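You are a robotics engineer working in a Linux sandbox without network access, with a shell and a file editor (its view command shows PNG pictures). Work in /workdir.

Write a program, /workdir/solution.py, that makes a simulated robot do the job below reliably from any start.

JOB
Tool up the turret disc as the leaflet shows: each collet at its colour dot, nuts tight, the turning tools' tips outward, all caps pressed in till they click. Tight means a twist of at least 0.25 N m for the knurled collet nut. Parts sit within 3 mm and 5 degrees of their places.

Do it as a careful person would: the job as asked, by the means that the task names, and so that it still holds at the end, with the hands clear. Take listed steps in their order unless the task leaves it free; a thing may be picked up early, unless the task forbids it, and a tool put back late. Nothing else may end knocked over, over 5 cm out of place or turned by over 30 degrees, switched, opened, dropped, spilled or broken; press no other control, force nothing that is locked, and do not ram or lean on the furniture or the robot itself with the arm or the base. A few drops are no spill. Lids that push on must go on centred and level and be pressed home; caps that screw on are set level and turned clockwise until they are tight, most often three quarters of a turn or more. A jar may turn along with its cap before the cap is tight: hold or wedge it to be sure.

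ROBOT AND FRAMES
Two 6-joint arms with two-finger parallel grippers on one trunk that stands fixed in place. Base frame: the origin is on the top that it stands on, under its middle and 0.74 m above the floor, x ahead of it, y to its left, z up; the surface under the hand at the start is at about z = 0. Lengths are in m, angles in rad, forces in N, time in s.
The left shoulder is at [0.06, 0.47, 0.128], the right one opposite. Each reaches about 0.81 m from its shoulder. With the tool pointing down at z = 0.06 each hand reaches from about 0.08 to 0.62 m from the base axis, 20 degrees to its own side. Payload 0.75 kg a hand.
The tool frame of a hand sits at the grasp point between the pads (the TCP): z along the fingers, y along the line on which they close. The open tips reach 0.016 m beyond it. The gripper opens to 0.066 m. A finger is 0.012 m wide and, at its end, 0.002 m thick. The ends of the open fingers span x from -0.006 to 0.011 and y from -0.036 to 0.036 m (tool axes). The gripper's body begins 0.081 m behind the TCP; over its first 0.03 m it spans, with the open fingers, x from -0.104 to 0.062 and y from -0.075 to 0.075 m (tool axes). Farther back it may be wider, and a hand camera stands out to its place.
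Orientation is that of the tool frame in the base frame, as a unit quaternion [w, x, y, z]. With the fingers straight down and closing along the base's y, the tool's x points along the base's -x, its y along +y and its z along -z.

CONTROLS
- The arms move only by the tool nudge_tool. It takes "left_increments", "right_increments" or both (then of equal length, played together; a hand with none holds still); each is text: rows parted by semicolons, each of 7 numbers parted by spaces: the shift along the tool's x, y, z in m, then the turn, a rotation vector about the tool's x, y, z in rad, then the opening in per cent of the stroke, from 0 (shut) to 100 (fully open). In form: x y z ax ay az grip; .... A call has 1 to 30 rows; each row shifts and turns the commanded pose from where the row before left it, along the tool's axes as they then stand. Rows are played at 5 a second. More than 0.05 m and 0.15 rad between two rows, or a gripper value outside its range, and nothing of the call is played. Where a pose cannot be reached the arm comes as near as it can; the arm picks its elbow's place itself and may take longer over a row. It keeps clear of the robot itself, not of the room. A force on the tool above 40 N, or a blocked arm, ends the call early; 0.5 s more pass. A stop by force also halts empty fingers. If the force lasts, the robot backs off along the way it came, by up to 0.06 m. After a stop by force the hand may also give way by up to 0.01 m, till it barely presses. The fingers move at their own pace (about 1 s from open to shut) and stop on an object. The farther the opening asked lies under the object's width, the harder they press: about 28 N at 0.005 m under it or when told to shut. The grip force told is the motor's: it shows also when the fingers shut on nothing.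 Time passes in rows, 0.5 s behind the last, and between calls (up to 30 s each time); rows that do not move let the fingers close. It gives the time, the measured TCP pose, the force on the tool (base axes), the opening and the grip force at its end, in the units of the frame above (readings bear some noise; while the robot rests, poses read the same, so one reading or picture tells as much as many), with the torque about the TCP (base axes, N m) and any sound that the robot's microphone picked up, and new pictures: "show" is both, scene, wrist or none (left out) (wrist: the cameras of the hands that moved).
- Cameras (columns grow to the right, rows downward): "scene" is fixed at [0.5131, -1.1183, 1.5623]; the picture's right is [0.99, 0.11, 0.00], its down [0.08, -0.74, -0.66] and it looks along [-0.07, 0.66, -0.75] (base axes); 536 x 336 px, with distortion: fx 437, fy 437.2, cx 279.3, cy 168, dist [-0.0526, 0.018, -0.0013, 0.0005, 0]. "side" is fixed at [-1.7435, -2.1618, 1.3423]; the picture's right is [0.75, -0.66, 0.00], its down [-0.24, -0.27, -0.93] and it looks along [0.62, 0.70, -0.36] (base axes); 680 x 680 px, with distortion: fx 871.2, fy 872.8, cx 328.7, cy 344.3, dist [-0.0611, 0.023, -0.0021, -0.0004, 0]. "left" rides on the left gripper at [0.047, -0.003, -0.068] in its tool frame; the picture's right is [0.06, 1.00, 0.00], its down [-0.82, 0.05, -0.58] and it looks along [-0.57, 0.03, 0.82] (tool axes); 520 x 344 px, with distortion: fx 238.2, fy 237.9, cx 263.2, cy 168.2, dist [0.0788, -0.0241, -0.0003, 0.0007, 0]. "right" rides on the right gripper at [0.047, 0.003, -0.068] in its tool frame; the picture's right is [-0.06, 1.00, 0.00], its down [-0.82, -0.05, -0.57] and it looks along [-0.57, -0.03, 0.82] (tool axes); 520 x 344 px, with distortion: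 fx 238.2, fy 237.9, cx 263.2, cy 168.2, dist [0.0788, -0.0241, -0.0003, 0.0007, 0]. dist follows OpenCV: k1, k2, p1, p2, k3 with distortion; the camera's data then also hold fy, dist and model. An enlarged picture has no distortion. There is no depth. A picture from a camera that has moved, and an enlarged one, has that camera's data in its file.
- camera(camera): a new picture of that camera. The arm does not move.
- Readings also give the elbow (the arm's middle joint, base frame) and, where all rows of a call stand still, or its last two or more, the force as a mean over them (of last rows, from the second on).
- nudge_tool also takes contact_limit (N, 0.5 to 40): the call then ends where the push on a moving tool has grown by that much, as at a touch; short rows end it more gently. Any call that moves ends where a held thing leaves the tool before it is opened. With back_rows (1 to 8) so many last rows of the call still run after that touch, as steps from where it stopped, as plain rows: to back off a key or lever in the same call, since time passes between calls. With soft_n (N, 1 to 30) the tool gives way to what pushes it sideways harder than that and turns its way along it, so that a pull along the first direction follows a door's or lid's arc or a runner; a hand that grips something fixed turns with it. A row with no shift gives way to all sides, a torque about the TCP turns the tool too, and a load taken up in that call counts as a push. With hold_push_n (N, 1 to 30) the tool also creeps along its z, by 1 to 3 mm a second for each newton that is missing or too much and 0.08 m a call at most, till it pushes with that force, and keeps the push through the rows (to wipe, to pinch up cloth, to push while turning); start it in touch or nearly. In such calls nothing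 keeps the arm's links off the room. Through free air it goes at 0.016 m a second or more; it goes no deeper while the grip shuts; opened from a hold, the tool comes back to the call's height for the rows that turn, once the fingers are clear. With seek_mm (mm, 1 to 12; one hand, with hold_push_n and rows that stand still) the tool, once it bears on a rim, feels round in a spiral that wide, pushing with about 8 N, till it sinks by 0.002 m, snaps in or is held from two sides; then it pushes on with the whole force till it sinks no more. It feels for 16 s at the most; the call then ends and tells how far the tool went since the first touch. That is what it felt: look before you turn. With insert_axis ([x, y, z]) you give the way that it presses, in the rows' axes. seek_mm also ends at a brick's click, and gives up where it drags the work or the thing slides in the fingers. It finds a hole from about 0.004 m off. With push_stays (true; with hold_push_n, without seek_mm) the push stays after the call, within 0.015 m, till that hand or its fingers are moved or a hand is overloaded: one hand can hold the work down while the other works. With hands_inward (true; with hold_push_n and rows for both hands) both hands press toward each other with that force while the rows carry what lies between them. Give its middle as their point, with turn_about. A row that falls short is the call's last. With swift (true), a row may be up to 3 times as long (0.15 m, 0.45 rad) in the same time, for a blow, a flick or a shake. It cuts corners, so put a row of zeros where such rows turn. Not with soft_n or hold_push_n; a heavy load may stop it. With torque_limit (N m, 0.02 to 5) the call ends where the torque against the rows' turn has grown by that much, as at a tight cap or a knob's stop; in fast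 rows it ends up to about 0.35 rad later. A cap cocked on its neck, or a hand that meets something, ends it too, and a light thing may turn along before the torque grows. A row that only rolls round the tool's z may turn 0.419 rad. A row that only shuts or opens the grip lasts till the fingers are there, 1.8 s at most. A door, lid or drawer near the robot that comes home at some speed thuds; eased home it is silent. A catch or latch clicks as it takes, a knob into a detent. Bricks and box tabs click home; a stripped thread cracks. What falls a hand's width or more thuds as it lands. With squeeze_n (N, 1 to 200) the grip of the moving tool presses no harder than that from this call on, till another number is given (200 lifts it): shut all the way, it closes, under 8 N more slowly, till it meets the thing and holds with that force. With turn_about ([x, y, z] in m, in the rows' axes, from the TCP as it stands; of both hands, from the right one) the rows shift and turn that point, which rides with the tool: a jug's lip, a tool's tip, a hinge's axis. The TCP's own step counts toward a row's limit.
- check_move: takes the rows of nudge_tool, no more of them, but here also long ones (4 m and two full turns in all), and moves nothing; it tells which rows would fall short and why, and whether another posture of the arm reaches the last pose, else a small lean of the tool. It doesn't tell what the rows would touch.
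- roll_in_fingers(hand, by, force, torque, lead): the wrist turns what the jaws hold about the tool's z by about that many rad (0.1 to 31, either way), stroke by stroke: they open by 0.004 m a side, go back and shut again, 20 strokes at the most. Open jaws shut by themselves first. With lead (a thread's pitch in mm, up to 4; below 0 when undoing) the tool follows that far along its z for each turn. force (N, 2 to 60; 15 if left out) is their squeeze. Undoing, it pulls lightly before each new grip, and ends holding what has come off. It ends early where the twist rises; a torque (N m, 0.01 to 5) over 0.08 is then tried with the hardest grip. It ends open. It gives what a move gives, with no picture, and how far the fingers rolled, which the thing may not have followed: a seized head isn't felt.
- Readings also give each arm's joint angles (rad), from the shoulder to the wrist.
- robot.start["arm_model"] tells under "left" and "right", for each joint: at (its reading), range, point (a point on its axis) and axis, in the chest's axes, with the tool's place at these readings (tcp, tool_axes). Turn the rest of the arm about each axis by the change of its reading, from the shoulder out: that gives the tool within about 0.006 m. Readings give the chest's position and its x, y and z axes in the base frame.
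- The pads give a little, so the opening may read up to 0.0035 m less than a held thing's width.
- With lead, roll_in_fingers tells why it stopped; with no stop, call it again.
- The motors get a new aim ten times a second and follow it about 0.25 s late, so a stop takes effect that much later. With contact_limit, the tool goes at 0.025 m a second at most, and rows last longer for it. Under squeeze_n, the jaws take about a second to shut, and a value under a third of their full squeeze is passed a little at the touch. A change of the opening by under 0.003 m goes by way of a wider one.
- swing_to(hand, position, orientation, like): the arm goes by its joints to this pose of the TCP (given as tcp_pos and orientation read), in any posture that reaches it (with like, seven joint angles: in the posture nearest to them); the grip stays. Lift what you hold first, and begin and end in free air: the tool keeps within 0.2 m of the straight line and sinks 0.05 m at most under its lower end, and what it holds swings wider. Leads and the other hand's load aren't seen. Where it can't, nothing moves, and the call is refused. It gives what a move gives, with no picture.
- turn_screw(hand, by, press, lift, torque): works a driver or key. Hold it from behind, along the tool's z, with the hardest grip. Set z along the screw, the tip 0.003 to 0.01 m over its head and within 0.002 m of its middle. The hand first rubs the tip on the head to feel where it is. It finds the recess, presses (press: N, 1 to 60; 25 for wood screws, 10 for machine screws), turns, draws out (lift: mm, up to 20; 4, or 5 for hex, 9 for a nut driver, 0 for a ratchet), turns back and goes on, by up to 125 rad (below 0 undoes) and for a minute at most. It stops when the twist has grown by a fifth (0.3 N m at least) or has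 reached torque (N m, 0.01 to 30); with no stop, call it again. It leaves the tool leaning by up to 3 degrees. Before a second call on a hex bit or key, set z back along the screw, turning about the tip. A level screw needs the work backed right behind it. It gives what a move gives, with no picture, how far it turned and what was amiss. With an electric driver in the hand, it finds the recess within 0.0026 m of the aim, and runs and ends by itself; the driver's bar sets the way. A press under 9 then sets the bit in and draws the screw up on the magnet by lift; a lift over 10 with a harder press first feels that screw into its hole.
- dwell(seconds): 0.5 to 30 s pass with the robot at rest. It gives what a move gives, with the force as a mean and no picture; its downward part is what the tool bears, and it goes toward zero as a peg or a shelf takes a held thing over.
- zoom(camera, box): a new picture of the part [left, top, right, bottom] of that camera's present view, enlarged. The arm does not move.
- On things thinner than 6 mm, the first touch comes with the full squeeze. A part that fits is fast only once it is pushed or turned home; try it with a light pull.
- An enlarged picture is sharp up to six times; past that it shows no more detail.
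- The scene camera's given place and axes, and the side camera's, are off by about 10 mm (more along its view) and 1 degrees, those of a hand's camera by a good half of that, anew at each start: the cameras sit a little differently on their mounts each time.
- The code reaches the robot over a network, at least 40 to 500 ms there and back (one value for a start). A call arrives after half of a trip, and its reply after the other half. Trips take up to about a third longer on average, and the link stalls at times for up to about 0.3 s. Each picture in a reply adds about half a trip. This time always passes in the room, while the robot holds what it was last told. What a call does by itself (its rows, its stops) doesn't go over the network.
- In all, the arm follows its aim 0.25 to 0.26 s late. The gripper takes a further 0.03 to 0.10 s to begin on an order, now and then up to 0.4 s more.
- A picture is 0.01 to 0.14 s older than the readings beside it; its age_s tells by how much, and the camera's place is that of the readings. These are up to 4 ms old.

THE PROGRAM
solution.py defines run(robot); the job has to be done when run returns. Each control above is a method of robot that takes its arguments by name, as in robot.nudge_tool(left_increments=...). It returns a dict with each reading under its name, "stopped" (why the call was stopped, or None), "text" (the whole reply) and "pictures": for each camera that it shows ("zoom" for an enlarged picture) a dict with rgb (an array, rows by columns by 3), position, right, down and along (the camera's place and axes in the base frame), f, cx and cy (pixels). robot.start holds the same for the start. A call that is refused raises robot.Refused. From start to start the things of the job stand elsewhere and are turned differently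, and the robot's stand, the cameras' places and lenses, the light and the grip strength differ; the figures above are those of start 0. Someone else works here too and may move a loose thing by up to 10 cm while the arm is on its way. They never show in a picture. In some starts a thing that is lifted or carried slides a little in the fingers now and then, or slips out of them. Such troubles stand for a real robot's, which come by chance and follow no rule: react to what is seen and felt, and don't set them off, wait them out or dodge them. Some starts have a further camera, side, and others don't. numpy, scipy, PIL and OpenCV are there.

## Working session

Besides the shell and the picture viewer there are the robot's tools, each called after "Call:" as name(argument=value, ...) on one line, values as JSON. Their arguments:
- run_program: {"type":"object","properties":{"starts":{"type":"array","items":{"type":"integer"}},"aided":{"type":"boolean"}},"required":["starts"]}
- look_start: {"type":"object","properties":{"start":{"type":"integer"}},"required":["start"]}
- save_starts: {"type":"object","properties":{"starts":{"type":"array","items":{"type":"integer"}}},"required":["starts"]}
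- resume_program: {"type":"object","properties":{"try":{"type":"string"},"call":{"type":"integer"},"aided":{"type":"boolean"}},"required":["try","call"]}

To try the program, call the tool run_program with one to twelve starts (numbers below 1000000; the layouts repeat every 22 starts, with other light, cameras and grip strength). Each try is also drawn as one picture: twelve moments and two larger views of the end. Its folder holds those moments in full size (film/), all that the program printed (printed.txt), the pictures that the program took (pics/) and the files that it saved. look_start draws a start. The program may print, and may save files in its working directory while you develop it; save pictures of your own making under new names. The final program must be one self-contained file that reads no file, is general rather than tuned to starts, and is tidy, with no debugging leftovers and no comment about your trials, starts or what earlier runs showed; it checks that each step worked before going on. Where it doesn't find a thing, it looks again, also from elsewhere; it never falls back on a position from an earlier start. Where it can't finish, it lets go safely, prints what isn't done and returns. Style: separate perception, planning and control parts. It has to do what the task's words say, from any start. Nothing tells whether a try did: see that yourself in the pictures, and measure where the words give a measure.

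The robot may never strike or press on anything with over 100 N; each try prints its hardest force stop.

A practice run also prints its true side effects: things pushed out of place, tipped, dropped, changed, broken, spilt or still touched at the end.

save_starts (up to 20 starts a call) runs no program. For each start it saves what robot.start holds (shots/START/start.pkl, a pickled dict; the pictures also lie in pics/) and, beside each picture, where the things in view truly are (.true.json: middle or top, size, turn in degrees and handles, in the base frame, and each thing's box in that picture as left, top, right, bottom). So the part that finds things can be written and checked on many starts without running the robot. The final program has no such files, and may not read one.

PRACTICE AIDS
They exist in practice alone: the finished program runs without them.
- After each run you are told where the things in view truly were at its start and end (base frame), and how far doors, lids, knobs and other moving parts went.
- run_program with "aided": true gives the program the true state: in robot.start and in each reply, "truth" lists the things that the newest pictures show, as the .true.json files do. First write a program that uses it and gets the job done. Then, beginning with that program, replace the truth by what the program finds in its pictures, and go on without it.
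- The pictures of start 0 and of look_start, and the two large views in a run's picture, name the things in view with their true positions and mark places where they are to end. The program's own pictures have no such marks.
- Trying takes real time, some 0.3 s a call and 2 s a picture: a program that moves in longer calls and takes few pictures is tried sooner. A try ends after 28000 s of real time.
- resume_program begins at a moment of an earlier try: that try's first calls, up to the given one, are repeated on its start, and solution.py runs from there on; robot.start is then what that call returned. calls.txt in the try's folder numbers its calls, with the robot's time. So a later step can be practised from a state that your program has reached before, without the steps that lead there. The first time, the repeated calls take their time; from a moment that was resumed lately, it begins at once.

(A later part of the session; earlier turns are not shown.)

```bash
cd /workdir; cat src/e_fitting.py src/f_calibration.py src/g_world.py src/h_search.py
```

```text
class Fit:
    """A pose found from pictures: how well the edges bear it out, and how well it is pinned down."""

    def __init__(self, frame, support, seen, information):
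        self.frame = frame
        self.support = support           # share of the visible edges that were found
        self.seen = seen                 # how many edge points were in view
        self.information = information   # on a twist in the body's own frame


def fit_pose(shape, frame, views, reaches, spread, axes=np.eye(3), others=(), prior=None):
    """Refine a pose so that the shape's edges lie on those of the pictures.

    reaches gives each round's search distance in metres. spread is how far the pose may
    be from the prior, as three shifts of its middle and three turns along the given axes.
    """
    prior = frame if prior is None else prior
    to_hinge = adjoint(inverse(pose(shape.middle, prior[:3, :3].T @ axes)))
    stiffness = to_hinge.T @ np.diag(1 / np.square(spread)) @ to_hinge
    sights = [(view, inverse(view.frame)) for view in views]
    for reach in reaches:
        matches, seen = [], 0.0
        for view, into in sights:
            local = into @ frame
            pixels = max(2.0, reach * view.focal[0] / max(apply(local, shape.middle)[2], 0.03))
            *match, weights = match_edges(view, shape, local, pixels, [(s, into @ f) for s, f in others])
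            matches.append((view, into, pixels, *match))
            seen += weights.sum()
        for _ in range(2):
            information, pull, found = np.zeros((6, 6)), np.zeros(6), 0.0
            for view, into, pixels, points, normals, targets, weights in matches:
                local = into @ frame
                spots = apply(local, points)
                misses = ((view.project(spots) - targets) * normals).sum(1)
                slopes = np.column_stack([normals, -(normals * spots[:, :2]).sum(1) / spots[:, 2]])
                slopes = (slopes * view.focal[0] / spots[:, 2:]) @ local[:3, :3]
                slopes = np.hstack([slopes, np.cross(points, slopes)])
                trust = weights / (1 + (misses / (0.45 * pixels)) ** 2) ** 2
                noise = max(1.5, 0.6 * pixels) ** 2
                information += slopes.T @ (slopes * trust[:, None]) / noise
                pull += slopes.T @ (trust * misses) / noise
                found += trust.sum()
            pull += stiffness @ untwist(inverse(prior) @ frame)
            frame = frame @ twist(-np.linalg.solve(information + stiffness, pull))
    return Fit(frame, found / max(seen, 1e-6), seen, information)
# =============================================================================
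# Perception: calibration of the arms and their cameras
# =============================================================================

class Calibration:
    """Finds both arms' errors together with the places of the level things that they saw."""

    VIEW_NOISE = np.array([0.3 * MM] * 3 + [0.1 * DEG] * 3)

    def __init__(self, chains):
        self.chains = chains
        self.sightings = []

    def add(self, view, thing, fit):
        """Note where a thing was seen from a hand's camera; thing is None for its own fingers."""
        back = inverse(fit.frame) @ view.frame
        carry = adjoint(back)
        cover = np.linalg.inv(fit.information + 1e-3 * np.eye(6)) + carry @ np.diag(self.VIEW_NOISE ** 2) @ carry.T
        self.sightings.append((view, thing, back, np.linalg.cholesky(np.linalg.inv(cover)).T))

    def solve(self):
        things = [thing for thing in dict.fromkeys(sighting[1] for sighting in self.sightings) if thing]
        size = len(Chain.ERROR_SPREAD)
        arm_slots = {chain: np.arange(size) + size * i for i, chain in enumerate(self.chains)}
        thing_slots = {thing: np.arange(4) + 2 * size + 4 * i for i, thing in enumerate(things)}
        values = np.concatenate([chain.errors for chain in self.chains]
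                                + [[*thing.frame[:3, 3], heading(thing.frame)] for thing in things])
        means, spreads = values.copy(), np.ones(len(values))
        for slots in arm_slots.values():
            means[slots], spreads[slots] = 0, Chain.ERROR_SPREAD
        for thing, slots in thing_slots.items():
            means[slots[2]], spreads[slots[2]] = thing.kind.level, 0.5 * MM
        for patience in (1e4, 100, 30):
            normal, pull = np.diag(1 / spreads ** 2), (values - means) / spreads ** 2
            for sighting in self.sightings:
                slots = np.concatenate([arm_slots[sighting[0].chain], thing_slots.get(sighting[1], [])]).astype(int)
                miss = self.misfit(sighting, values[slots])
                slopes = np.array([self.misfit(sighting, values[slots] + step) - miss
                                   for step in np.eye(len(slots)) * 1e-6]) / 1e-6
                trust = 1 / (1 + miss @ miss / patience)
                normal[np.ix_(slots, slots)] += trust * slopes @ slopes.T
                pull[slots] += trust * slopes @ miss
            values = values - np.linalg.solve(normal, pull)
        for chain, slots in arm_slots.items():
            chain.errors = values[slots]
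        for thing, slots in thing_slots.items():
            thing.frame = pose(values[slots[:3]], rot(UP * values[slots[3]]))

    @staticmethod
    def misfit(sighting, values):
        view, thing, back, root = sighting
        if thing is None:
            return root @ untwist(back @ inverse(view.chain.true_mount(values)))
        camera = view.chain.true_camera(view.read_frame, view.joints, values[:-4])
        return root @ untwist(back @ inverse(camera) @ pose(values[-4:-1], rot(UP * values[-1])))
# =============================================================================
# Perception: what is where
# =============================================================================

class Thing:
    def __init__(self, kind, frame):
        self.kind = kind
        self.shape = kind.shape
        self.frame = frame
        self.fitted = False   # whether it is in its place on the disc

    @property
    def middle(self):
        return apply(self.frame, self.shape.middle)


class World:
    CELL = 5 * MM

    def __init__(self, chains):
        self.things = [Thing(MAST, np.eye(4))] + [Thing(ARM_BASE, shift(*chain.shoulder[:2])) for chain in chains]
        self.grid = np.stack(np.meshgrid(np.arange(-0.2, 0.9, self.CELL), np.arange(-0.8, 0.95, self.CELL), [0.0],
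                                         indexing="ij"), axis=-1)[:, :, 0]
        self.setbacks = []   # tool poses at which the present step has gone wrong
        self.on_table = (self.grid[..., 0] > -0.06) & (np.abs(self.grid[..., 1] - 0.1) < 0.7)

    def add(self, kind, frame):
        self.things.append(Thing(kind, frame))
        return self.things[-1]

    def all_of(self, kind):
        return [thing for thing in self.things if thing.kind is kind]

    def bodies(self, *apart_from):
        """(shape, pose) of the things, the large ones first."""
        things = sorted(self.things, key=lambda thing: -thing.shape.radius)
        return [(thing.shape, thing.frame) for thing in things if thing not in apart_from]

    def rack_round(self, frame):
        """The rack, if a thing at this pose stands in one of its holes."""
        for rack in self.all_of(RACK):
            if frame[2, 2] > 0.95 and rack.shape.distance_to(apply(inverse(rack.frame), [frame[:3, 3] + UP * 4 * MM])) < -2 * MM:
                return rack
        return None

    def has_room(self, shape, frame):
        """Whether a shape could be at this pose without lying inside a known thing."""
        core = apply(frame, shape.middle + 0.75 * (np.vstack([shape.corners, shape.middle]) - shape.middle))
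        return all(other.distance_to(apply(inverse(place), core)).min() > -2 * MM
                   for other, place in self.bodies(self.rack_round(frame)))

    def ground(self, points):
        """The height of the level surface that a thing would rest on at each point."""
        heights = np.zeros(points.shape[:-1])
        for thing in self.things:
            if thing.kind in (DISC, PLATE, RACK, ARM_BASE):
                local = apply(inverse(thing.frame), points)[..., :2]
                for solid in thing.shape.solids:
                    walls = np.abs(solid.normals[:, 2]) < 0.5
                    inside = (local @ solid.normals[walls, :2].T < solid.offsets[walls]).all(axis=-1)
                    heights = np.where(inside, np.maximum(heights, solid.corners[:, 2].max() + thing.frame[2, 3]), heights)
        return heights

    def mosaic(self, views, maps, points):
        """The mean of the views' maps at the points, nearer views counting more; NaN marks no evidence."""
        total, weights = np.zeros(points.shape[:2]), np.full(points.shape[:2], 1.0)
        for view, values in zip(views, maps):
            spots = apply(inverse(view.frame), points)
            values = np.where(view.blocked, np.nan, values).astype(np.float32)
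            seen = cv2.remap(values, view.project(spots).astype(np.float32), None, cv2.INTER_NEAREST, borderValue=np.nan)
            weight = (np.isfinite(seen) & (spots[..., 2] > 0.03)) * (0.6 / np.linalg.norm(spots, axis=-1)) ** 4
            total += weight * np.nan_to_num(seen)
            weights += weight
        return total / weights

    def find_table(self, views):
        teal = self.mosaic(views, [view.colours["table"] for view in views], self.grid) > 0.4
        teal = cv2.morphologyEx(teal.astype(np.uint8), cv2.MORPH_OPEN, np.ones((7, 7)))
        self.on_table = cv2.fillConvexPoly(teal.copy(), cv2.convexHull(cv2.findNonZero(teal)), 1) > 0
LOOKALIKES = {"steel": ("grey", "white", "steel"), "white": ("grey", "white"), "yellow": ("yellow", "gold"),
              "gold": ("yellow", "gold")}
REFLECTIONS = {"steel": ("table", "black"), "black": ("grey",)}


def find_disc_in(view):
    """The disc's pose from its three colour dots and its edges, or None."""
    level = (DISC_LEVEL + HUB_HEIGHT) * MM
    spots = []
    for colour in COLLET_STATIONS:
        _, _, stats, centres = cv2.connectedComponentsWithStats(view.colours[colour].astype(np.uint8))
        centres = centres[(stats[:, 4] > 12) & (stats[:, 4] < 2500)]
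        spots.append(view.on_level(centres, level)[:, :2] @ (1, 1j) if len(centres) else [])
    pattern = np.array([dot(colour)[:2, 3] @ (1, 1j) for colour in COLLET_STATIONS])
    offsets, eye, fits = pattern - pattern.mean(), view.frame[:3, 3], []
    for triple in map(np.array, itertools.product(*spots)):
        factor = np.vdot(offsets, triple - triple.mean()) / np.vdot(offsets, offsets)
        if abs(abs(factor) - 1) < 0.25 and np.abs(factor * offsets - triple + triple.mean()).max() < 8 * MM:
            centre = triple.mean() - factor * pattern.mean()
            place = eye + ((centre.real, centre.imag, level) - eye) / abs(factor) - UP * HUB_HEIGHT * MM
            fits.append(fit_pose(DISC.shape, pose(place, rot(UP * np.angle(factor))), [view],
                                 np.array([12, 8, 6, 4, 2]) * MM, [0.02] * 3 + [0.05] * 3))
    return max((fit for fit in fits if fit.support > 0.42), key=lambda fit: fit.support, default=None)


class Search:
    """Finds things in a set of placed views, by their colours first and then by their edges."""

    PLAIN = 0.46
    LIKELY = 0.38

    def __init__(self, world, views, *apart_from, floor=-np.inf):
        self.world, self.views, self.apart_from = world, views, apart_from
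        self.floor = floor   # the level below which what is sought is hidden

    def unexplained(self, view, colour, bodies):
        """Pixels of the colour that no known thing accounts for; NaN where one would look the same."""
        expected = cv2.dilate(view.paint(bodies), np.ones((3, 3)))
        alike = np.isin(expected, [COLOURS.index(name) for name in LOOKALIKES.get(colour, (colour,))])
        if colour == "steel":
            alike |= (expected == COLOURS.index("black")) & ~view.colours["white"]
        glint = 0.5 * (colour == "black") * (view.colours["grey"] & ~view.colours["white"] & (expected == 0))
        return np.where(alike, np.nan, np.maximum(view.colours[colour], glint))

    def seeds(self, kind, most, near=None, within=None):
        """Places on the table and on the fixtures where something of the kind's colour stands out."""
        world = self.world
        ground = world.ground(world.grid)
        points = world.grid + (ground + min(kind.shape.radius * 0.6, 0.035))[..., None] * UP
        bodies = world.bodies()
        heat = world.mosaic(self.views, [self.unexplained(view, kind.colour, bodies) for view in self.views], points)
        heat *= world.on_table & (ground < 0.075)
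        if near is not None:
            heat *= np.linalg.norm(points[..., :2] - near[:2], axis=-1) < within
        size = min(kind.shape.radius, 0.12) / world.CELL
        heat = cv2.GaussianBlur(heat, (0, 0), 0.3 * size)
        spots = []
        while len(spots) < most and heat.max() > 0.08:
            row, column = np.unravel_index(heat.argmax(), heat.shape)
            spots.append(world.grid[row, column] + UP * ground[row, column])
            cv2.circle(heat, (int(column), int(row)), int(max(0.8 * size, 4)), 0, -1)
        return spots

    def best_views(self, spot, radius, count, bodies):
        """The views that show a place best."""
        ring = spot + np.vstack([np.pad(regular(8, radius * 0.7), ((0, 0), (0, 1))), (0, 0, 0)])
        merits = []
        for view in self.views:
            spots = apply(inverse(view.frame), ring)
            clear = view.shows(view.project(spots)) & (spots[:, 2] > 0.03)
            for shape, frame in bodies:
                if clear.any() and shape.radius > 0.1:
                    back = inverse(frame)
                    clear &= ~shape.hides(apply(back, ring), apply(back, view.frame[:3, 3]))
            merits.append(clear.mean() ** 3 * view.focal[0] / np.linalg.norm(spots[-1]))
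        return [self.views[i] for i in np.argsort(merits)[::-1][:count] if merits[i] > 0.15 * max(merits)]

    @staticmethod
    def slide(shape, frame, views, reach):
        """The level shift that lays the shape's outline best on the views' edges, and its score."""
        steps = np.linspace(-reach, reach, 17)
        moves = np.stack(np.meshgrid(steps, steps, [0.0]), axis=-1).reshape(-1, 3)
        middle = apply(frame, shape.middle)
        scores, total = np.zeros(len(moves)), 10.0
        for view in views:
            _, pixels, normals, weights = outline_in(view, shape, inverse(view.frame) @ frame)
            every = len(pixels) // 60 + 1
            offsets = view.pixels(middle + moves) - view.pixels(middle)
            u, v = np.rint(pixels[::every, None] + offsets).astype(int).T
            bins = np.rint(np.arctan2(normals[::every, 1], normals[::every, 0]) * 8 / math.pi).astype(int) % 8
            scores += view.edge_maps[bins, v.clip(0, view.height - 1), u.clip(0, view.width - 1)] @ weights[::every]
            total += weights[::every].sum()
        return scores.max() / total, shift(*moves[scores.argmax()]) @ frame

    def colour_agreement(self, shape, frame, view, strays, bodies):
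        """How well the shape's silhouette covers its colours, and no more of them is left beside it."""
        def range_of(body, place):
            return np.linalg.norm(apply(place, body.middle) - view.frame[:3, 3])

        distance = range_of(shape, frame)
        rack = self.world.rack_round(frame)
        painted = view.paint([(shape, frame)], rack.frame[2, 3] if rack else self.floor)
        clear = ~view.blocked & (view.paint([b for b in bodies if b[0].radius < 0.1 and range_of(*b) < distance]) == 0)
        inside = (painted > 0) & clear
        if inside.sum() < 10:
            return 0.0, 0.0
        right = 0.0
        for number in np.unique(painted[inside]):
            name, area = COLOURS[number], inside & (painted == number)
            glints = np.any([view.colours[other][area] for other in REFLECTIONS.get(name, (name,))], axis=0)
            right += np.maximum(view.colours[name][area], 0.6 * glints) @ np.where(np.isnan(strays[area]), 0.5, 1)
        width = 2 * int(0.012 * view.focal[0] / distance) + 1
        beside = (cv2.dilate(painted, np.ones((width, width))) > 0) & (painted == 0) & clear
        return right / (inside.sum() + (strays[beside] == 1).sum()), math.sqrt(inside.sum())

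    def judge(self, kind, guesses, views, reaches, spread, known=False):
        """Fit each guess to the views; returns the best (score, pose). A known thing may be inside another."""
        bodies = self.world.bodies(*self.apart_from)
        strays = [self.unexplained(view, kind.colour, bodies) for view in views]
        results = [(0.0, guesses[0])]
        for frame in guesses:
            fit = fit_pose(kind.shape, frame, views, np.array(reaches) * MM, spread, others=bodies)
            if known or self.world.has_room(kind.shape, fit.frame):
                shares, sizes = np.transpose([self.colour_agreement(kind.shape, fit.frame, view, stray, bodies)
                                              for view, stray in zip(views, strays)])
                support = fit.support * fit.seen / (fit.seen + 10)
                results.append((math.sqrt(support * (shares @ sizes) / max(sizes.sum(), 1)), fit.frame))
        return max(results, key=lambda result: result[0])

    def identify(self, kind, spot):
        """The best resting pose for a thing of the kind near a spot on the ground: (score, pose)."""
        shape = kind.shape
        views = self.best_views(spot + UP * min(0.6 * shape.radius, 0.04), shape.radius, 4, self.world.bodies())
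        if not views:
            return 0.0, shift(*spot)
        large = shape.radius > 0.1
        guesses = []
        for rest in kind.free_rests:
            slid = [self.slide(shape, shift(*spot) @ turn(UP, angle) @ rest, views[:3], max(0.018, 0.3 * shape.radius))
                    for angle in kind.headings(rest, (6 if large else 15) * DEG)]
            guesses += sorted(slid, key=lambda guess: -guess[0])[:3]
        guesses = [frame for _, frame in sorted(guesses, key=lambda guess: -guess[0])[:6]]
        if large:
            return self.judge(kind, guesses, views, (20, 12, 8, 5, 3), [20 * MM, 20 * MM, 0.3 * MM, 0.05 * DEG, 0.05 * DEG, 10 * DEG])
        return self.judge(kind, guesses, views, (5, 3, 2, 1.5), [5 * MM, 5 * MM, 1.5 * MM, 3 * DEG, 3 * DEG, 10 * DEG])

    def identify_upright(self, kind, hole):
        """The best pose for a thing of the kind that stands in a hole: (score, pose)."""
        views = self.best_views(apply(hole, (0, 0, 0.04)), 0.015, 3, self.world.bodies())
        if not views:
            return 0.0, hole
        guesses = [self.slide(kind.shape, hole @ turn(UP, angle), views, 5 * MM) for angle in kind.headings(hole, 45 * DEG)]
        guesses = [frame for _, frame in sorted(guesses, key=lambda guess: -guess[0])[:3]]
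        return self.judge(kind, guesses, views, (3, 2, 1.2), [3 * MM, 3 * MM, MM, 2 * DEG, 2 * DEG, 10 * DEG])

    def find_racked(self, kinds, rack):
        """Share the listed things out among the rack's holes, and add those that are borne out to the world."""
        layouts = []
        for frame in RACK.twins(rack.frame):
            layouts.append([])
            for row, holes in RACK_ROWS:
                row = [kind for kind in row if kind in kinds]
                sightings = [[self.identify_upright(kind, frame @ hole) for hole in holes] for kind in row]
                gains = np.array([[max(score - self.LIKELY, 0) for score, _ in line] for line in sightings])
                gains = gains.reshape(len(row), len(holes))
                layouts[-1] += [(gains[i, k], row[i], sightings[i][k][1]) for i, k in zip(*linear_sum_assignment(-gains))]
        for gain, kind, frame in max(layouts, key=lambda layout: sum(entry[0] for entry in layout)):
            if gain > 0:
                self.world.add(kind, frame)

    def find(self, kinds, near=None, within=None):
        """Add to the world those of the listed things that are plainly seen.

        Returns them, and the (score, kind, pose) of doubtful sightings of the others.
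        """
        wanted, found, tried = list(kinds), [], []
        for _ in range(4):
            for kind in dict.fromkeys(wanted):
                for spot in self.seeds(kind, wanted.count(kind) + 3, near, within):
                    if not any(k is kind and np.linalg.norm(spot - s) < 0.012 for k, s, _, _ in tried):
                        tried.append((kind, spot, *self.identify(kind, spot)))
            before = len(found)
            for kind, _, score, frame in sorted(tried, key=lambda entry: -entry[2]):
                if score > self.PLAIN and kind in wanted and self.world.has_room(kind.shape, frame):
                    found.append(self.world.add(kind, frame))
                    wanted.remove(kind)
            if not wanted or len(found) == before:
                break
            tried = [entry for entry in tried
                     if all(np.linalg.norm(entry[1] - thing.middle) > 0.1 for thing in found[before:])]
        doubtful = [(score, kind, frame) for kind, _, score, frame in tried if kind in wanted and score > 0.25]
        return found, sorted(doubtful, key=lambda entry: -entry[0])
```

```bash
cd /workdir; cat src/i_survey.py src/j_tracking.py src/k_clearance.py src/l_grasps.py
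```

```text
class Survey:
    """Makes sense of the first pictures: calibrates the arms and finds the fixtures."""

    def __init__(self, world, chains):
        self.world, self.chains = world, chains
        self.calibration = Calibration(chains)
        self.disc = next(iter(world.all_of(DISC)), None)
        self.used = set()

    def learn_camera(self, views):
        """Take a hand camera's colour cast from the table and its seat on the mount from the fingers."""
        chain = views[0].chain
        teal = np.vstack([view.table_colour() for view in views])
        chain.camera_gains = TABLE_COLOUR / np.median(teal, axis=0).astype(np.float32)
        steady = copy.copy(views[0])
        steady.__dict__ = {name: value for name, value in vars(steady).items() if name not in vars(View)}
        steady.rgb = np.median([view.rgb for view in views], axis=0).astype(np.uint8)
        steady.blocked = np.zeros_like(steady.blocked)
        fingers, tool = finger_shape(round(steady.gap / MM, 1)), steady.frame @ inverse(chain.true_mount())
        fits = [fit_pose(fingers, tool @ shift(x, y, z), [steady], np.array([6, 4, 3, 2, 1, 0.6, 0.6]) * MM,
                         [6 * MM] * 3 + [0.5 * DEG] * 3, prior=tool)
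                for x, y, z in np.vstack([np.zeros(3), np.eye(3), -np.eye(3)]) * (6 * MM, 6 * MM, 10 * MM)]
        fit = max(fits, key=lambda fit: fit.support)
        if fit.support > 0.5:
            self.calibration.add(steady, None, fit)
        chain.calibrated = True

    def update(self, views):
        self.calibration.solve()
        for view in views:
            view.relocate()

    def find_disc(self, views):
        """Add the views that show the disc's three dots; returns whether both arms have seen it."""
        self.update(views)
        for view in views:
            fit = None if view in self.used else find_disc_in(view)
            if fit:
                self.disc = self.disc or self.world.add(DISC, fit.frame)
                self.calibration.add(view, self.disc, fit)
                self.used.add(view)
        self.update(views)
        return {view.chain for view in self.used} == set(self.chains)

    def refine(self, views):
        """Add the views that show only a part of the disc."""
        for view in views:
            if view not in self.used:
                fit = fit_pose(DISC.shape, self.disc.frame, [view], np.array([10, 7, 5, 3, 2]) * MM, [0.01] * 3 + [0.03] * 3)
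                if fit.support > 0.45 and fit.seen > 120:
                    self.calibration.add(view, self.disc, fit)
                    self.used.add(view)
        self.update(views)
# =============================================================================
# Perception: keeping track of a part in close views
# =============================================================================

def sight_resting(world, view, thing):
    """The (score, pose) of a thing that should still be about where it was."""
    spread = [4 * MM, 4 * MM, 0.4 * MM, 0.5 * DEG, 0.5 * DEG, 5 * DEG]
    search = Search(world, [view], thing)
    guesses = [thing.frame, search.slide(thing.shape, thing.frame, [view], 8 * MM)[1]]
    return search.judge(thing.kind, guesses, [view], (4, 3, 2, 1, 0.7), spread, known=True)


def between_fingers(grip, grasp):
    """The part's pose in the tool as shut fingers allow it: it can only slide and pivot between them."""
    return twist(untwist(grip @ grasp.frame) * (1, 0, 1, 0, 1, 0)) @ inverse(grasp.frame)


def sight_held(view, tool, shape, grip, others=()):
    """Fit a held part, allowing that it has slid or pivoted between the fingers."""
    def fit(x, z, angle, reaches=(2, 1.4, 1, 0.7, 0.5)):
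        slid = shift(x * MM, 0, z * MM) @ PAD @ turn(Y_AXIS, angle * DEG) @ inverse(PAD)
        return fit_pose(shape, tool @ slid @ grip, [view], np.array(reaches) * MM,
                        [1.5 * MM, 0.4 * MM, 1.5 * MM, 0.5 * DEG, 2 * DEG, 0.7 * DEG], tool[:3, :3], others)

    best = max((fit(x, z, 0) for x, z in ((0, 0), (1.5, 0), (-1.5, 0), (0, 2), (0, -2))), key=lambda found: found.support)
    down = -tool[2, [0, 2]]
    far = itertools.product((0, 4, 8, -4), (0, 7, -7, 15, -15, 25, -25)) if best.support < 0.5 else ((4, 0), (8, 0))
    other = max((fit(*down * depth, angle, (3, 2, 1.4, 1, 0.7, 0.5)) for depth, angle in far), key=lambda found: found.support)
    return other if other.support > 1.15 * best.support else best


def sight_seated(world, views, thing, guesses, floor):
    """The (score, pose) of a part that is on its seat's axis, near one of these poses and most likely the first."""
    search, spread = Search(world, views, thing, floor=floor), [0.6 * MM, 0.6 * MM, 1.5 * MM, DEG, DEG, 2 * DEG]
    results = [search.judge(thing.kind, [guess], views, (2.5, 2, 1.4, 1, 0.7), spread, known=True) for guess in guesses]
    return max(results, key=lambda result: result[0] * (1.1 if result is results[0] else 1))


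def sight_fixed(world, view, thing, frame):
    """Fit a thing on the disc, or the disc itself, for the small error of the arm's present posture."""
    return fit_pose(thing.shape, frame, [view], np.array([3, 2, 1.5, 1, 0.7]) * MM,
                    [1.5 * MM, 1.5 * MM, MM, 0.25 * DEG, 0.25 * DEG, 0.3 * DEG], others=world.bodies(thing))


def sight_offered(view, thing, hand, tool):
    """Fit a part that the other hand holds out."""
    return fit_pose(thing.shape, thing.frame, [view], np.array([5, 4, 3, 2, 1.4, 1, 0.7]) * MM,
                    [2 * MM] * 3 + [1 * DEG] * 3, others=[(hand, tool)])
# =============================================================================
# Planning: clearance and paths
# =============================================================================

ROOMY = 0.03
TRAVEL_HEIGHT = 0.095


class Obstacles:
    """The table, the given (shape, pose) bodies, and tool poses that have not worked."""

    def __init__(self, bodies, table=True, setbacks=()):
        self.table, self.setbacks = table, setbacks
        self.bodies = [(shape, inverse(frame), apply(frame, shape.skin)) for shape, frame in bodies]
        self.centres = np.array([apply(frame, shape.middle) for shape, frame in bodies]).reshape(-1, 3)
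        self.radii = np.array([shape.radius for shape, _ in bodies])

    def clearance(self, shape, frame):
        """The smallest gap between a shape and the obstacles, counted up to ROOMY."""
        corners, back = apply(frame, shape.corners), inverse(frame)
        gap = min(ROOMY, corners[:, 2].min()) if self.table else ROOMY
        bounds = shape.distance_to(apply(back, self.centres)) - self.radii
        for i in np.argsort(bounds):
            if bounds[i] > gap or gap < -ROOMY / 10:
                break
            other, into, skin = self.bodies[i]
            local = apply(back, skin)
            local = local[((local > shape.bounds[0] - gap) & (local < shape.bounds[1] + gap)).all(axis=1)]
            gap = min(gap, other.distance_to(apply(into, corners)).min(), shape.distance_to(local).min(initial=gap))
        return gap

    def wariness(self, tools):
        """A cost for each tool pose that is like one that has not worked."""
        costs = np.zeros(len(tools))
        for failed in self.setbacks:
            local = inverse(failed) @ tools
            costs += 2 * ((np.linalg.norm(local[:, :3, 3], axis=1) < 0.02) & (local[:, 2, 2] > 0.95) & (local[:, 1, 1] > 0.8))
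        return costs

    def clearance_along(self, moving, tools):
        """The smallest gap over some tool poses; moving lists (shape, pose in the tool)."""
        gap = ROOMY
        for tool in tools:
            for shape, frame in moving:
                gap = min(gap, self.clearance(shape, tool @ frame))
            if gap < 0:
                break
        return gap


def line(start, end, step=0.012):
    count = int(np.linalg.norm(end[:3, 3] - start[:3, 3]) / step) + 2
    return [blend(start, end, share) for share in np.linspace(0, 1, count)]


def arc(chain, start, end, step=0.06):
    """Tool poses on the way that the joints take from one pose to another."""
    a, b = chain.joints_for(start), chain.joints_for(end)
    count = int((np.abs(b - a) * (1, 1, 0.8, 0.5, 0.5, 0.3)).max() / step) + 2
    return [chain.links(q)[2] for q in np.linspace(a, b, count)]


def raised(chain, tool, height):
    """The pose lifted, and drawn in toward the shoulder as far as the arm's length needs."""
    tool = shift(z=height) @ tool
    inward = unit((chain.shoulder - tool[:3, 3]) * (1, 1, 0))
    for _ in range(20):
        if chain.stretch(tool) > 0.97:
            tool = shift(*inward * 0.01) @ tool
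    return tool


def plan_path(chain, obstacles, moving, start, end, lowest):
    """Waypoints, joined by joint moves, that lead from start to end with room to spare; or None.

    All but short ways keep the hand and its load above the given height.
    """
    at_ends = np.array([min(0.018, obstacles.clearance_along(moving, [tool])) for tool in (start, end)])

    def is_clear(a, b, share=1.0):
        for tool in arc(chain, a, b)[1:]:
            away = np.array([np.linalg.norm(tool[:3, 3] - place[:3, 3]) for place in (start, end)])
            need = min(0.018, *(at_ends - 0.2 * np.abs(at_ends) - MM + 0.1 * away))
            if obstacles.clearance_along(moving, [tool]) < min(need, share * need):
                return False
        return True

    def above(tool, level):
        rise = level - min(apply(tool @ frame, shape.corners)[:, 2].min() for shape, frame in moving)
        return [raised(chain, tool, rise)] if rise > 0.01 else []

    if np.abs(chain.joints_for(start) - chain.joints_for(end)).max() < 0.2 and is_clear(start, end):
        return [end]
    for share, level in itertools.product((1, 0.4, 0.1), (lowest, 0.14, 0.19, 0.24, 0.29)):
        out, back = above(start, max(level, lowest)), above(end, max(level, lowest))
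        between = (start[:3, 3] + end[:3, 3]) / 2
        upright = raised(chain, pose(between * (1, 1, 0), POINTING_DOWN[:3, :3]), level + 0.1)
        for stops in (out + back, out + [upright] + back):
            if all(is_clear(p, q, share) for p, q in zip([start] + stops, stops + [end])):
                return stops + [end]
    return None
# =============================================================================
# Planning: grasps
# =============================================================================

BACK_OFF = 0.07


class Grasp(NamedTuple):
    """A way to hold a part: the tool's pose in the part's frame, and the width that the fingers meet."""
    frame: np.ndarray
    width: float
    cost: float = 0.0
    family: tuple = ()   # the same for grasps that come from the same direction
    held: bool = False   # whether a hand has the part so just now


class Hold(NamedTuple):
    """An arm's grasp on a part that is at a certain pose, and the opening with which it comes and goes."""
    cost: float
    chain: Chain = None
    grasp: Grasp = None
    frame: np.ndarray = None
    opening: float = 0.0

    @property
    def tool(self):
        return self.frame @ self.grasp.frame


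NO_HOLD = Hold(np.inf)


def cheapest(choices):
    return min(choices, key=lambda choice: choice[0])


def pitched(height, azimuth, pitch, bite):
    """The tool, pitched from a part's axis, with its fingertips `bite` beyond a point on that axis."""
    return (shift(z=height) @ turn(UP, azimuth) @ turn(Y_AXIS, pitch) @ POINTING_DOWN
            @ shift(-PAD_X, 0, bite - TIP_Z))


@lru_cache(maxsize=None)
def grasps_of(kind):
    grasps = []
    pitches = np.union1d(np.arange(-170, 181, 10), (-25, -15, -5, 5, 15, 25))
    for band in kind.bands:
        azimuths = range(0, 360 // (kind.symmetry or 360), 360 // (band.sides or 24))
        heights = np.linspace(band.bottom + 3, band.top - 1, min(10, int((band.top - band.bottom) / 2.5) + 1))
        for height, bite, pitch in itertools.product(heights, (2.5, 6, 10), pitches):
            sine, cosine = abs(math.sin(pitch * DEG)) + 1e-6, math.cos(pitch * DEG)
            ahead, behind = min(bite / (abs(cosine) + 1e-6), 5.5 / sine), min(16, 6.5 / sine)
            below, above = (ahead, behind) if cosine > 0 else (behind, ahead)
            low, high = max(band.bottom, height - below), min(band.top, height + above)
            if high - low < 5:
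                continue
            overhang = abs((low + high) / 2 - kind.shape.middle[2] / MM) * sine
            cost = (band.cost + 2.5 * ramp(high - low, 13, 5) + 0.2 * (pitch < 0) + 0.01 * overhang
                    + sine * ramp(bite, 9, 2.5) * (0.3 if band.sides else 1.2))
            grasps += [Grasp(pitched(height * MM, azimuth * DEG, pitch * DEG, bite * MM), band.width, cost,
                             (band, azimuth, pitch)) for azimuth in azimuths]
    return grasps


def lowest_point(tools, tips_only=False):
    """How low the hand reaches at each of these poses."""
    corners = hand_shape(40).corners
    corners = corners[corners[:, 2] > 0] if tips_only else corners[ConvexHull(corners).vertices]
    return (tools[..., 2, :3] @ corners.T).min(axis=-1) + tools[..., 2, 3]


def crampedness(chain, tools):
    """A cost for fingers in the room round its own base that an arm keeps clear of."""
    costs, near = np.zeros(len(tools)), np.linalg.norm((tools[:, :3, 3] - chain.shoulder)[:, :2], axis=1) < 0.23
    fingers = hand_shape(56).skin[hand_shape(56).skin[:, 2] > -0.06][::8]
    spots = tools[near, None, :3, 3] + fingers @ tools[near, :3, :3].swapaxes(1, 2)
    gaps = np.maximum(np.linalg.norm((spots - chain.shoulder)[..., :2], axis=-1) - 0.112, spots[..., 2] - 0.08)
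    costs[near] = 8 * ramp(gaps.min(axis=1), 0.02, -0.012)
    return costs


SNUGNESS = {}


def snugness(kind, grasp):
    """A cost for a hand that comes near the rest of the part; infinite where the two would meet."""
    key = kind, grasp.frame.tobytes()
    if key not in SNUGNESS and not grasp.held:
        alone, hand = Obstacles([(kind.shape, np.eye(4))], table=False), hand_shape(round(grasp.width) + 3)
        SNUGNESS[key] = next((cost for deeper, cost in ((0, np.inf), (2.5, 0.5))
                              if alone.clearance(hand, grasp.frame @ shift(z=deeper * MM)) < 0.9 * MM), 0.0)
    return 0.0 if grasp.held else SNUGNESS[key]


def way_in(tool):
    return [tool @ shift(z=-back) for back in (0, 0.012, 0.028, 0.048, BACK_OFF)]


def hand_at(opening):
    return [(hand_shape(round(opening)), np.eye(4))]


class Options:
    """How well one arm can use each grasp on a part at each of some places.

    places[p] lists the poses, all alike to look at, that the part may have at place p. rise is how far
    it travels straight up from there or down to there; floor is the level of what it stands on or in;
    lean is the cost of a tool at 45 degrees, and blind that of a camera that looks past what lies below.
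    """

    def __init__(self, chain, obstacles, kind, grasps, places, rise=0.0, floor=0.0, lean=0.4, blind=0.0):
        self.chain, self.obstacles, self.kind, self.grasps = chain, obstacles, kind, grasps
        self.places, self.rise, self.floor = np.array(places), rise, floor
        self.own = np.array([grasp.cost for grasp in grasps])
        self.rough = self.awkwardness(self.places @ np.array([grasp.frame for grasp in grasps])[:, None, None], lean, blind)
        self.bound = self.rough.min(axis=2)
        self.known = {}

    def awkwardness(self, tools, lean, blind):
        costs = np.full(tools.shape[:-2], np.inf)
        downward = (tools[..., 2, 2] < 0.2) & (tools[..., 2, 3] > -TIP_Z)
        downward[downward] = lowest_point(tools[downward], tips_only=True) > self.floor + 1.2 * MM
        downward[downward] = lowest_point(tools[downward]) > 1.2 * MM
        tools = tools[downward]
        ends = [tools, shift(z=self.rise) @ tools, tools @ shift(z=-BACK_OFF * 0.7)]
        joints = [self.chain.joints_for(end) for end in ends]
        swings = np.max([np.abs(q - joints[0]).max(axis=-1) for q in joints], axis=0)
        costs[downward] = (np.max([self.chain.strain(end) for end in ends], axis=0) + ramp(swings, 0.45, 0.9)
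                           + lean * (np.arccos(np.clip(-tools[:, 2, 2], -1, 1)) / (45 * DEG)) ** 2
                           + blind * ramp(tools[:, 2, :3] @ self.chain.mount[:3, 2], -0.65, -0.3)
                           + self.obstacles.wariness(tools) + crampedness(self.chain, tools) + np.where(swings > 0.9, np.inf, 0))
        return costs

    def best(self, i, place=0):
        """The best hold with grasp i at a place; its cost leaves out the grasp's own."""
        if (i, place) not in self.known:
            grasp, hold = self.grasps[i], NO_HOLD
            costs = self.rough[i, place] + snugness(self.kind, grasp)
            for k in np.argsort(costs):
                if costs[k] >= hold.cost - 0.1:
                    break
                frame = self.places[place, k]
                crowding, opening = self.crowding(frame @ grasp.frame, grasp.width)
                hold = cheapest([hold, Hold(costs[k] + crowding, self.chain, grasp, frame, opening)])
            self.known[i, place] = hold
        return self.known[i, place]

    def crowding(self, tool, width):
        """The cost of the hand's nearness to other things, and the opening that makes it least."""
        least = self.obstacles.clearance_along(hand_at(width), [tool])
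        if least < 1.2 * MM:
            return np.inf, 0
        rising = line(tool, shift(z=self.rise) @ tool, 0.02)[1:]
        least = min(least, self.obstacles.clearance_along(hand_at(width), rising) + 2 * MM)
        costs = []
        for narrowness, more in enumerate((16, 8)):
            opening = min(66, round(width) + more)
            room = min(least, self.obstacles.clearance_along(hand_at(opening), way_in(tool)))
            costs.append((1.5 * ramp(room, 7 * MM, MM) + 0.6 * narrowness if room > 1.2 * MM else np.inf, opening))
            if room >= least:
                break
        return min(costs)


class InHand:
    """The one option for a part that an arm already holds."""

    def __init__(self, chain, kind, grasp):
        self.chain, self.kind, self.grasps = chain, kind, [grasp._replace(cost=0.0)]
        self.own, self.bound = np.zeros(1), np.zeros((1, 1))

    def best(self, i, place=0):
        return Hold(0.0, self.chain, self.grasps[0])


def best_grasp(stages, place=0, patience=250):
    """The cost of the grasp that serves all the stages best, and its hold at each of them."""
    own = stages[0].own
    bounds = own + sum(stage.bound[:, place] for stage in stages)
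    best = (np.inf, [NO_HOLD] * len(stages))
    for count, i in enumerate(np.argsort(bounds)):
        if bounds[i] >= best[0] - 0.015 * count or (count > patience and best[0] < np.inf):
            break
        cost, holds = own[i], []
        for stage in stages:
            if cost < best[0]:
                holds.append(stage.best(i, place))
                cost += holds[-1].cost
        best = cheapest([best, (cost, holds)])
    return best


def best_place(sides, costs, patience=25):
    """The cost of the place that suits all the sides best, each with a grasp of its own, and their holds."""
    bounds = costs + sum((side.own[:, None] + side.bound).min(axis=0) for side in sides)
    best = (np.inf, [NO_HOLD] * len(sides))
    for count, place in enumerate(np.argsort(bounds)[:patience]):
        if bounds[place] >= best[0] - 0.15 * count:
            break
        results = [best_grasp([side], place) for side in sides]
        best = cheapest([best, (costs[place] + sum(cost for cost, _ in results), [holds[0] for _, holds in results])])
    return best


def shortlist(stage, allowed, count=10):
    """Good grasps from different directions that work at a stage, with its cost added to theirs."""
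    bounds = np.where(allowed, stage.own + stage.bound[:, 0], np.inf)
    tries, chosen = Counter(), {}
    for i in np.argsort(bounds):
        grasp = stage.grasps[i]
        if bounds[i] == np.inf or len(chosen) == count or sum(tries.values()) > 150:
            break
        if grasp.family not in chosen and tries[grasp.family] < 8 and snugness(stage.kind, grasp) < np.inf:
            tries[grasp.family] += 1
            if stage.best(i).cost < np.inf:
                chosen[grasp.family] = grasp._replace(cost=grasp.cost + stage.best(i).cost)
    return list(chosen.values())
```

```bash
cd /workdir; cat src/m_lookout.py src/n_routes.py src/o_strokes.py
```

```text
# =============================================================================
# Planning: where to look from
# =============================================================================

VANTAGE_HEIGHT = 0.31


def vantage(chain, reach, azimuth=0, pitch=0, roll=0):
    """A tool pose well above everything on the table; the angles are in degrees."""
    return (shift(*chain.shoulder[:2]) @ turn(UP, azimuth * DEG) @ shift(reach, 0, VANTAGE_HEIGHT)
            @ turn(Y_AXIS, -pitch * DEG) @ turn(UP, roll * DEG) @ POINTING_DOWN)


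@lru_cache(maxsize=None)
def vantages(chain):
    grid = itertools.product((0.15, 0.22, 0.3, 0.38, 0.45, 0.52), range(-105, 106, 15), (-20, -5, 10, 25), range(-90, 91, 45))
    tools = np.array([vantage(chain, *values) for values in grid])
    return tools[(chain.strain(tools) < 2) & (np.abs(tools[:, 1, 3]) < 0.72) & (tools[:, 0, 3] > 0.03)]


def ring_round(spot, radius):
    return spot + np.pad(regular(6, radius), ((0, 0), (0, 1)))


class Lookout:
    """Chooses poses from which a hand's camera shows some places, each time from a new side.

    lens is any view of that camera with open fingers. A place is a few points that are to be seen together.
    stale lists points that were looked from in vain.
    """

    def __init__(self, lens, places, bodies, stale=()):
        self.chain, self.places, self.bodies = lens.chain, np.array(places), bodies
        self.obstacles = Obstacles(bodies)
        self.tools = vantages(self.chain)
        self.joints = self.chain.joints_for(self.tools)
        cameras = self.tools @ self.chain.true_mount()
        self.eyes = cameras[:, :3, 3]
        spots = (self.places.reshape(-1, 3) - self.eyes[:, None]) @ cameras[:, :3, :3]
        shown = lens.shows(lens.project(spots).reshape(-1, 2), border=14) & (spots[..., 2].ravel() > 0.1)
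        offsets = self.places.mean(axis=1) - self.eyes[:, None]
        self.rays = unit(offsets)
        self.merits = (shown.reshape(len(self.tools), len(self.places), -1).all(axis=2) * self.rays[..., 2] ** 2
                       * (0.33 / np.linalg.norm(offsets, axis=-1)) ** 2)
        self.merits /= 1 + np.exp(-np.square((self.eyes[:, None] - np.reshape(stale, (-1, 3))) / 0.06).sum(axis=2)).sum(axis=1)[:, None]
        self.wanted = np.ones(len(self.places))
        self.checked = set()

    def check(self, i):
        self.checked.add(i)
        self.merits[i] *= self.obstacles.clearance(hand_shape(66), self.tools[i]) > 0.025
        for shape, frame in self.bodies:
            back = inverse(frame)
            hidden = shape.hides(apply(back, self.places.reshape(-1, 3)), apply(back, self.eyes[i]))
            self.merits[i] *= 1 - hidden.reshape(len(self.places), -1).mean(axis=1)

    def next(self, tool):
        """The best pose to look from next, or None."""
        travel = 1 + 0.15 * np.abs(self.joints - self.chain.joints_for(tool)).max(axis=1)
        while True:
            gains = self.merits @ self.wanted / travel
            best = gains.argmax()
            if gains[best] < 0.01:
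                return None
            if best in self.checked:
                break
            self.check(best)
        self.seen = self.merits[best].copy()
        self.wanted *= np.exp(-2.5 * self.seen)
        self.merits *= 1 - (self.seen > 0) * np.exp(-np.square(self.rays - self.rays[best]).sum(axis=-1) / 0.12)
        return self.tools[best]
# =============================================================================
# Planning: how a part gets to its place
# =============================================================================

class Route(NamedTuple):
    """The next leg of a part's way: to its "seat", to the "table", or through the "air" to the taker."""
    cost: float
    way: str = ""
    start: Hold = NO_HOLD
    end: Hold = NO_HOLD
    taker: Hold = NO_HOLD


NO_ROUTE = Route(np.inf)
HOVER = 24    # how many millimetres above its seat's mouth a part is held while the seat is looked at
RUN_UP = 0.032   # a straight way of this length takes up the joints' play


@lru_cache(maxsize=None)
def meeting_places():
    """Poses, above everything on the disc, at which a part may change hands."""
    turns = [turn(UP, yaw * DEG) @ turn(Y_AXIS, tilt * DEG) @ turn(UP, spin * DEG)
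             for yaw in range(0, 360, 30) for tilt in range(0, 181, 30) for spin in range(0, 360, 30)]
    return np.array([shift(x, y, 0.22) @ turned for x in (0.24, 0.34) for y in (-0.06, 0.06) for turned in turns])


def free_spots(world, bodies, chains, count=14):
    """Roomy places on the table that the arms reach easily, and what each costs."""
    inside = cv2.erode(world.on_table.astype(np.uint8), np.ones((25, 25)))[::4, ::4] > 0
    spots = world.grid[::4, ::4][inside & (world.grid[::4, ::4, 0] > 0.09)]
    room = np.min([shape.distance_to(apply(inverse(frame), spots + UP * height))
                   for shape, frame in bodies for height in (0.01, 0.04)], axis=0)
    costs = 2 * ramp(room, 0.11, 0.045)
    for chain in chains:
        costs += ramp(np.abs(np.linalg.norm((spots - chain.shoulder)[:, :2], axis=1) - 0.4), 0.05, 0.25)
    chosen = []
    for i in np.argsort(costs):
        if len(chosen) < count and room[i] > 0.045 and all(np.linalg.norm(spots[i] - spots[k]) > 0.055 for k in chosen):
            chosen.append(i)
    return spots[chosen], costs[chosen]


class Router:
    """Finds the best way for one part to its seat: in one grasp if that is easy, else by a change of grasp."""

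    EASY = 5.0
    CHANGE = 3.0

    def __init__(self, world, chains, step, thing, target):
        self.world, self.chains, self.step, self.thing, self.target = world, chains, step, thing, target
        self.kind = step.kind
        self.bodies = world.bodies(thing)
        self.obstacles = Obstacles(self.bodies, setbacks=world.setbacks)

    def options(self, chain, grasps, frames, **details):
        return Options(chain, self.obstacles, self.kind, grasps, [self.kind.twins(frame) for frame in frames], **details)

    def at_seat(self, chain, grasps, short=0.0):
        entry, over = self.step.entry * MM, self.step.over * MM
        return self.options(chain, grasps, [shift(z=short) @ self.target], rise=entry + over + HOVER * MM - short,
                            lean=1.2, blind=2, floor=self.target[2, 3] + entry * (not over))

    @cached_property
    def seats(self):
        return {chain: self.at_seat(chain, grasps_of(self.kind)) for chain in self.chains}

    @cached_property
    def picks(self):
        floor = self.world.ground(self.thing.middle)
        return [self.options(chain, grasps_of(self.kind), [self.thing.frame], rise=0.04, floor=floor) for chain in self.chains]

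    def direct(self, sources):
        """The best route in one grasp. A part that is already held may be left to sink the last of its way."""
        routes = []
        for source in sources:
            seats = [(0, self.seats[source.chain])] if not isinstance(source, InHand) else [
                (extra, self.at_seat(source.chain, source.grasps, short * MM))
                for extra, short in ((0, 3), (3, max(5, 0.4 * self.step.entry)))]
            for extra, seat in seats:
                cost, holds = best_grasp([source, seat])
                routes.append(Route(cost + extra, "seat", *holds))
        return cheapest(routes)

    def indirect(self, sources, best):
        """The best route with a change of grasp, or the given one if that is no worse."""
        upright, *other_rests = self.kind.rests
        searches = [lambda source: self.by_air(source)]
        if self.kind.stands:
            searches.insert(0, lambda source: self.by_table(source, upright))
        searches += [lambda source, rest=rest: self.by_table(source, rest) for rest in other_rests]
        for count, search in enumerate(searches):
            if best.cost > self.EASY + 4 * count:
                best = cheapest([best] + [search(source) for source in sources])
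        return best

    def on_table(self, stage, rest, frames):
        """The options to put down, or take up, the part in a resting pose with a grasp that suits the stage."""
        tools = self.kind.twins(rest) @ np.array([grasp.frame for grasp in stage.grasps])[:, None]
        grasps = shortlist(stage, (lowest_point(tools) > 1.2 * MM).any(axis=1))
        return grasps and self.options(stage.chain, grasps, frames, rise=0.03)

    def by_table(self, source, rest, onward=True):
        """Put the part down; with onward, so that an arm can take it from there straight to its seat."""
        routes = [NO_ROUTE]
        rolls = abs(rest[2, 2]) < 0.9 and not self.kind.symmetry
        for seat in self.seats.values() if onward else [source]:
            if np.isinf(seat.bound).all() or np.isinf(source.bound).all():
                continue
            spots, costs = free_spots(self.world, self.bodies, {source.chain, seat.chain})
            headings = self.kind.headings(rest, 30 * DEG)
            frames = [shift(*spot) @ turn(UP, angle) @ rest for spot in spots for angle in headings]
            sides = [self.on_table(stage, rest, frames) for stage in ((source, seat) if onward else (source,))]
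            if frames and all(sides):
                cost, (end, *_) = best_place(sides, np.repeat(costs, len(headings)))
                if cost < np.inf:
                    routes.append(Route(cost + self.CHANGE + 3 * rolls, "table", self.start_for(source, end), end))
        return cheapest(routes)

    @staticmethod
    def start_for(source, hold):
        return source.best(next(i for i, grasp in enumerate(source.grasps) if grasp.frame is hold.grasp.frame))

    def by_air(self, source):
        """Hand the part to the other arm, in a grasp with which that one can seat it."""
        seat = next(options for chain, options in self.seats.items() if chain is not source.chain)
        gives, takes = (np.flatnonzero(np.isfinite(stage.bound[:, 0])) for stage in (source, seat))
        if not len(gives) or not len(takes):
            return NO_ROUTE
        spins = self.kind.twins(np.eye(4), 4)
        give_tools = np.array([source.grasps[i].frame for i in gives])
        take_tools = spins[:, None] @ np.array([seat.grasps[i].frame for i in takes])
        give_costs, take_costs = ((stage.own + stage.bound[:, 0])[some] for stage, some in ((source, gives), (seat, takes)))
        pairs = self.nearness(give_tools, take_tools)
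        for _ in range(400):
            spin, a, b = np.unravel_index((pairs + give_costs[:, None] + take_costs).argmin(), pairs.shape)
            if np.isinf(pairs[spin, a, b] + give_costs[a] + take_costs[b]):
                break
            start, end = source.best(gives[a]), seat.best(takes[b])
            exact = source.own[gives[a]] + start.cost, seat.own[takes[b]] + end.cost
            if exact != (give_costs[a], take_costs[b]):
                give_costs[a], take_costs[b] = exact
                continue
            route = self.meeting(start, end._replace(grasp=end.grasp._replace(frame=take_tools[spin, b])))
            if route.cost < np.inf:
                return route._replace(cost=route.cost + sum(exact) + pairs[spin, a, b] + self.CHANGE + 1)
            alike = [[stage.grasps[i].family == hold.grasp.family for i in some]
                     for stage, some, hold in ((source, gives, start), (seat, takes, end))]
            pairs[spin][np.ix_(*alike)] += 0.4
            pairs[spin, a, b] = np.inf
        return NO_ROUTE

    @staticmethod
    def nearness(gives, takes):
        """A rough cost for how near two hands on one part come to each other."""
        pads = [(tools @ (PAD_X, 0, TIP_Z - 5 * MM, 1))[..., 2].astype(np.float32) for tools in (gives, takes)]
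        apart = np.abs(pads[0][:, None] - pads[1][:, None])
        facing, crossed = (gives[:, :3, axis].astype(np.float32) @ takes[..., :3, axis].swapaxes(1, 2).astype(np.float32)
                           for axis in (2, 1))
        costs = 2 * ramp(facing, -0.5, 0.1) + 2 * ramp(apart, 0.028, 0.012) * (0.3 + 0.7 * crossed ** 2)
        return np.where((facing > 0.2) | ((apart < 0.013) & (np.abs(crossed) > 0.5)), np.inf, costs)

    def meeting(self, giver, taker):
        """The route by which one hold's hand passes the part to the other's, if they leave each other room."""
        room = ROOMY
        for mover, stayer in ((giver, taker), (taker, giver)):
            still = Obstacles([(hand_shape(round(stayer.grasp.width)), stayer.grasp.frame)], table=False)
            room = min(room, still.clearance_along(hand_at(mover.grasp.width + 12), way_in(mover.grasp.frame)))
        if room < 4 * MM:
            return NO_ROUTE
        frames = meeting_places() @ shift(*-self.kind.shape.middle)
        sides = [Options(hold.chain, self.obstacles, self.kind, [hold.grasp._replace(cost=0.0)], frames[:, None], lean=0.1)
                 for hold in (giver, taker)]
        wrists = [(frames @ hold.grasp.frame @ (0, 0, -hold.chain.hand, 1))[:, 1] for hold in (giver, taker)]
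        apart = (wrists[0] - wrists[1]) * np.sign(giver.chain.shoulder[1])
        cost, holds = best_place(sides, np.where(apart > 0.2, ramp(apart, 0.3, 0.2), np.inf))
        if cost == np.inf:
            return NO_ROUTE
        end, taking = (hold._replace(opening=min(66, hold.grasp.width + 12)) for hold in holds)
        return Route(cost + ramp(room, 10 * MM, 4 * MM), "air", giver, end, taking)

    def aside(self, sources):
        """Put the part down in a roomier place, upright if that can be done."""
        routes = [self.by_table(source, rest, onward=False) for rest in self.kind.free_rests for source in sources]
        return cheapest(routes)

    def anyhow(self, source):
        """Bring a held part as near to the table as the hand can, whichever way up that leaves it."""
        tool = POINTING_DOWN
        frame = tool @ inverse(source.grasps[0].frame)
        lowest = min(apply(frame, self.kind.shape.corners)[:, 2].min(), lowest_point(tool) - 3 * MM)
        return self.by_table(source, shift(z=-lowest) @ frame, onward=False)
# =============================================================================
# Planning: turning a nut
# =============================================================================

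STROKE_STEP = 15 * DEG


def plan_stroke(chains, obstacles, frame):
    """The best chain, and its run of tool poses clockwise round a seated nut; (None, None) if no hand gets at it."""
    best = (np.inf, None, None)
    for pitch, chain in itertools.product(sorted(range(-35, 36, 5), key=abs), chains):
        if 0.08 * abs(pitch) > best[0]:
            break
        grasp = pitched(17 * MM, 0, pitch * DEG, 7 * MM) @ shift(2 * MM)
        tools = np.array([frame @ turn(UP, -k * STROKE_STEP) @ grasp for k in range(24)])
        costs = np.maximum(chain.strain(tools), chain.strain(tools @ shift(z=-BACK_OFF * 0.7)))
        for k in np.flatnonzero(np.isfinite(costs)):
            room = obstacles.clearance_along(hand_at(NUT_OPENING), way_in(tools[k]))
            costs[k] += 1.5 * ramp(room, 8 * MM, 2 * MM) if room > 2 * MM else np.inf
        joints = chain.joints_for(tools)
        for first, count in itertools.product(range(24), range(3, 16)):
            run = np.arange(first, first + count) % 24
            cost = 0.08 * abs(pitch) + costs[run].max() + 12 / (count - 1)
            if cost < best[0] and np.abs(np.diff(joints[run], axis=0)).max() < 0.45:
                best = (cost, chain, tools[run])
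    return best[1:]


def stroke_from(tool, tools):
    """Waypoints, a quarter turn apart at most, from where the tool is on a run of poses to its end."""
    here = np.argmin([abs(wrap(heading(other) - heading(tool))) for other in tools])
    return list(tools[np.linspace(here, len(tools) - 1, (len(tools) - here) // 7 + 2)[1:].round().astype(int)])
```

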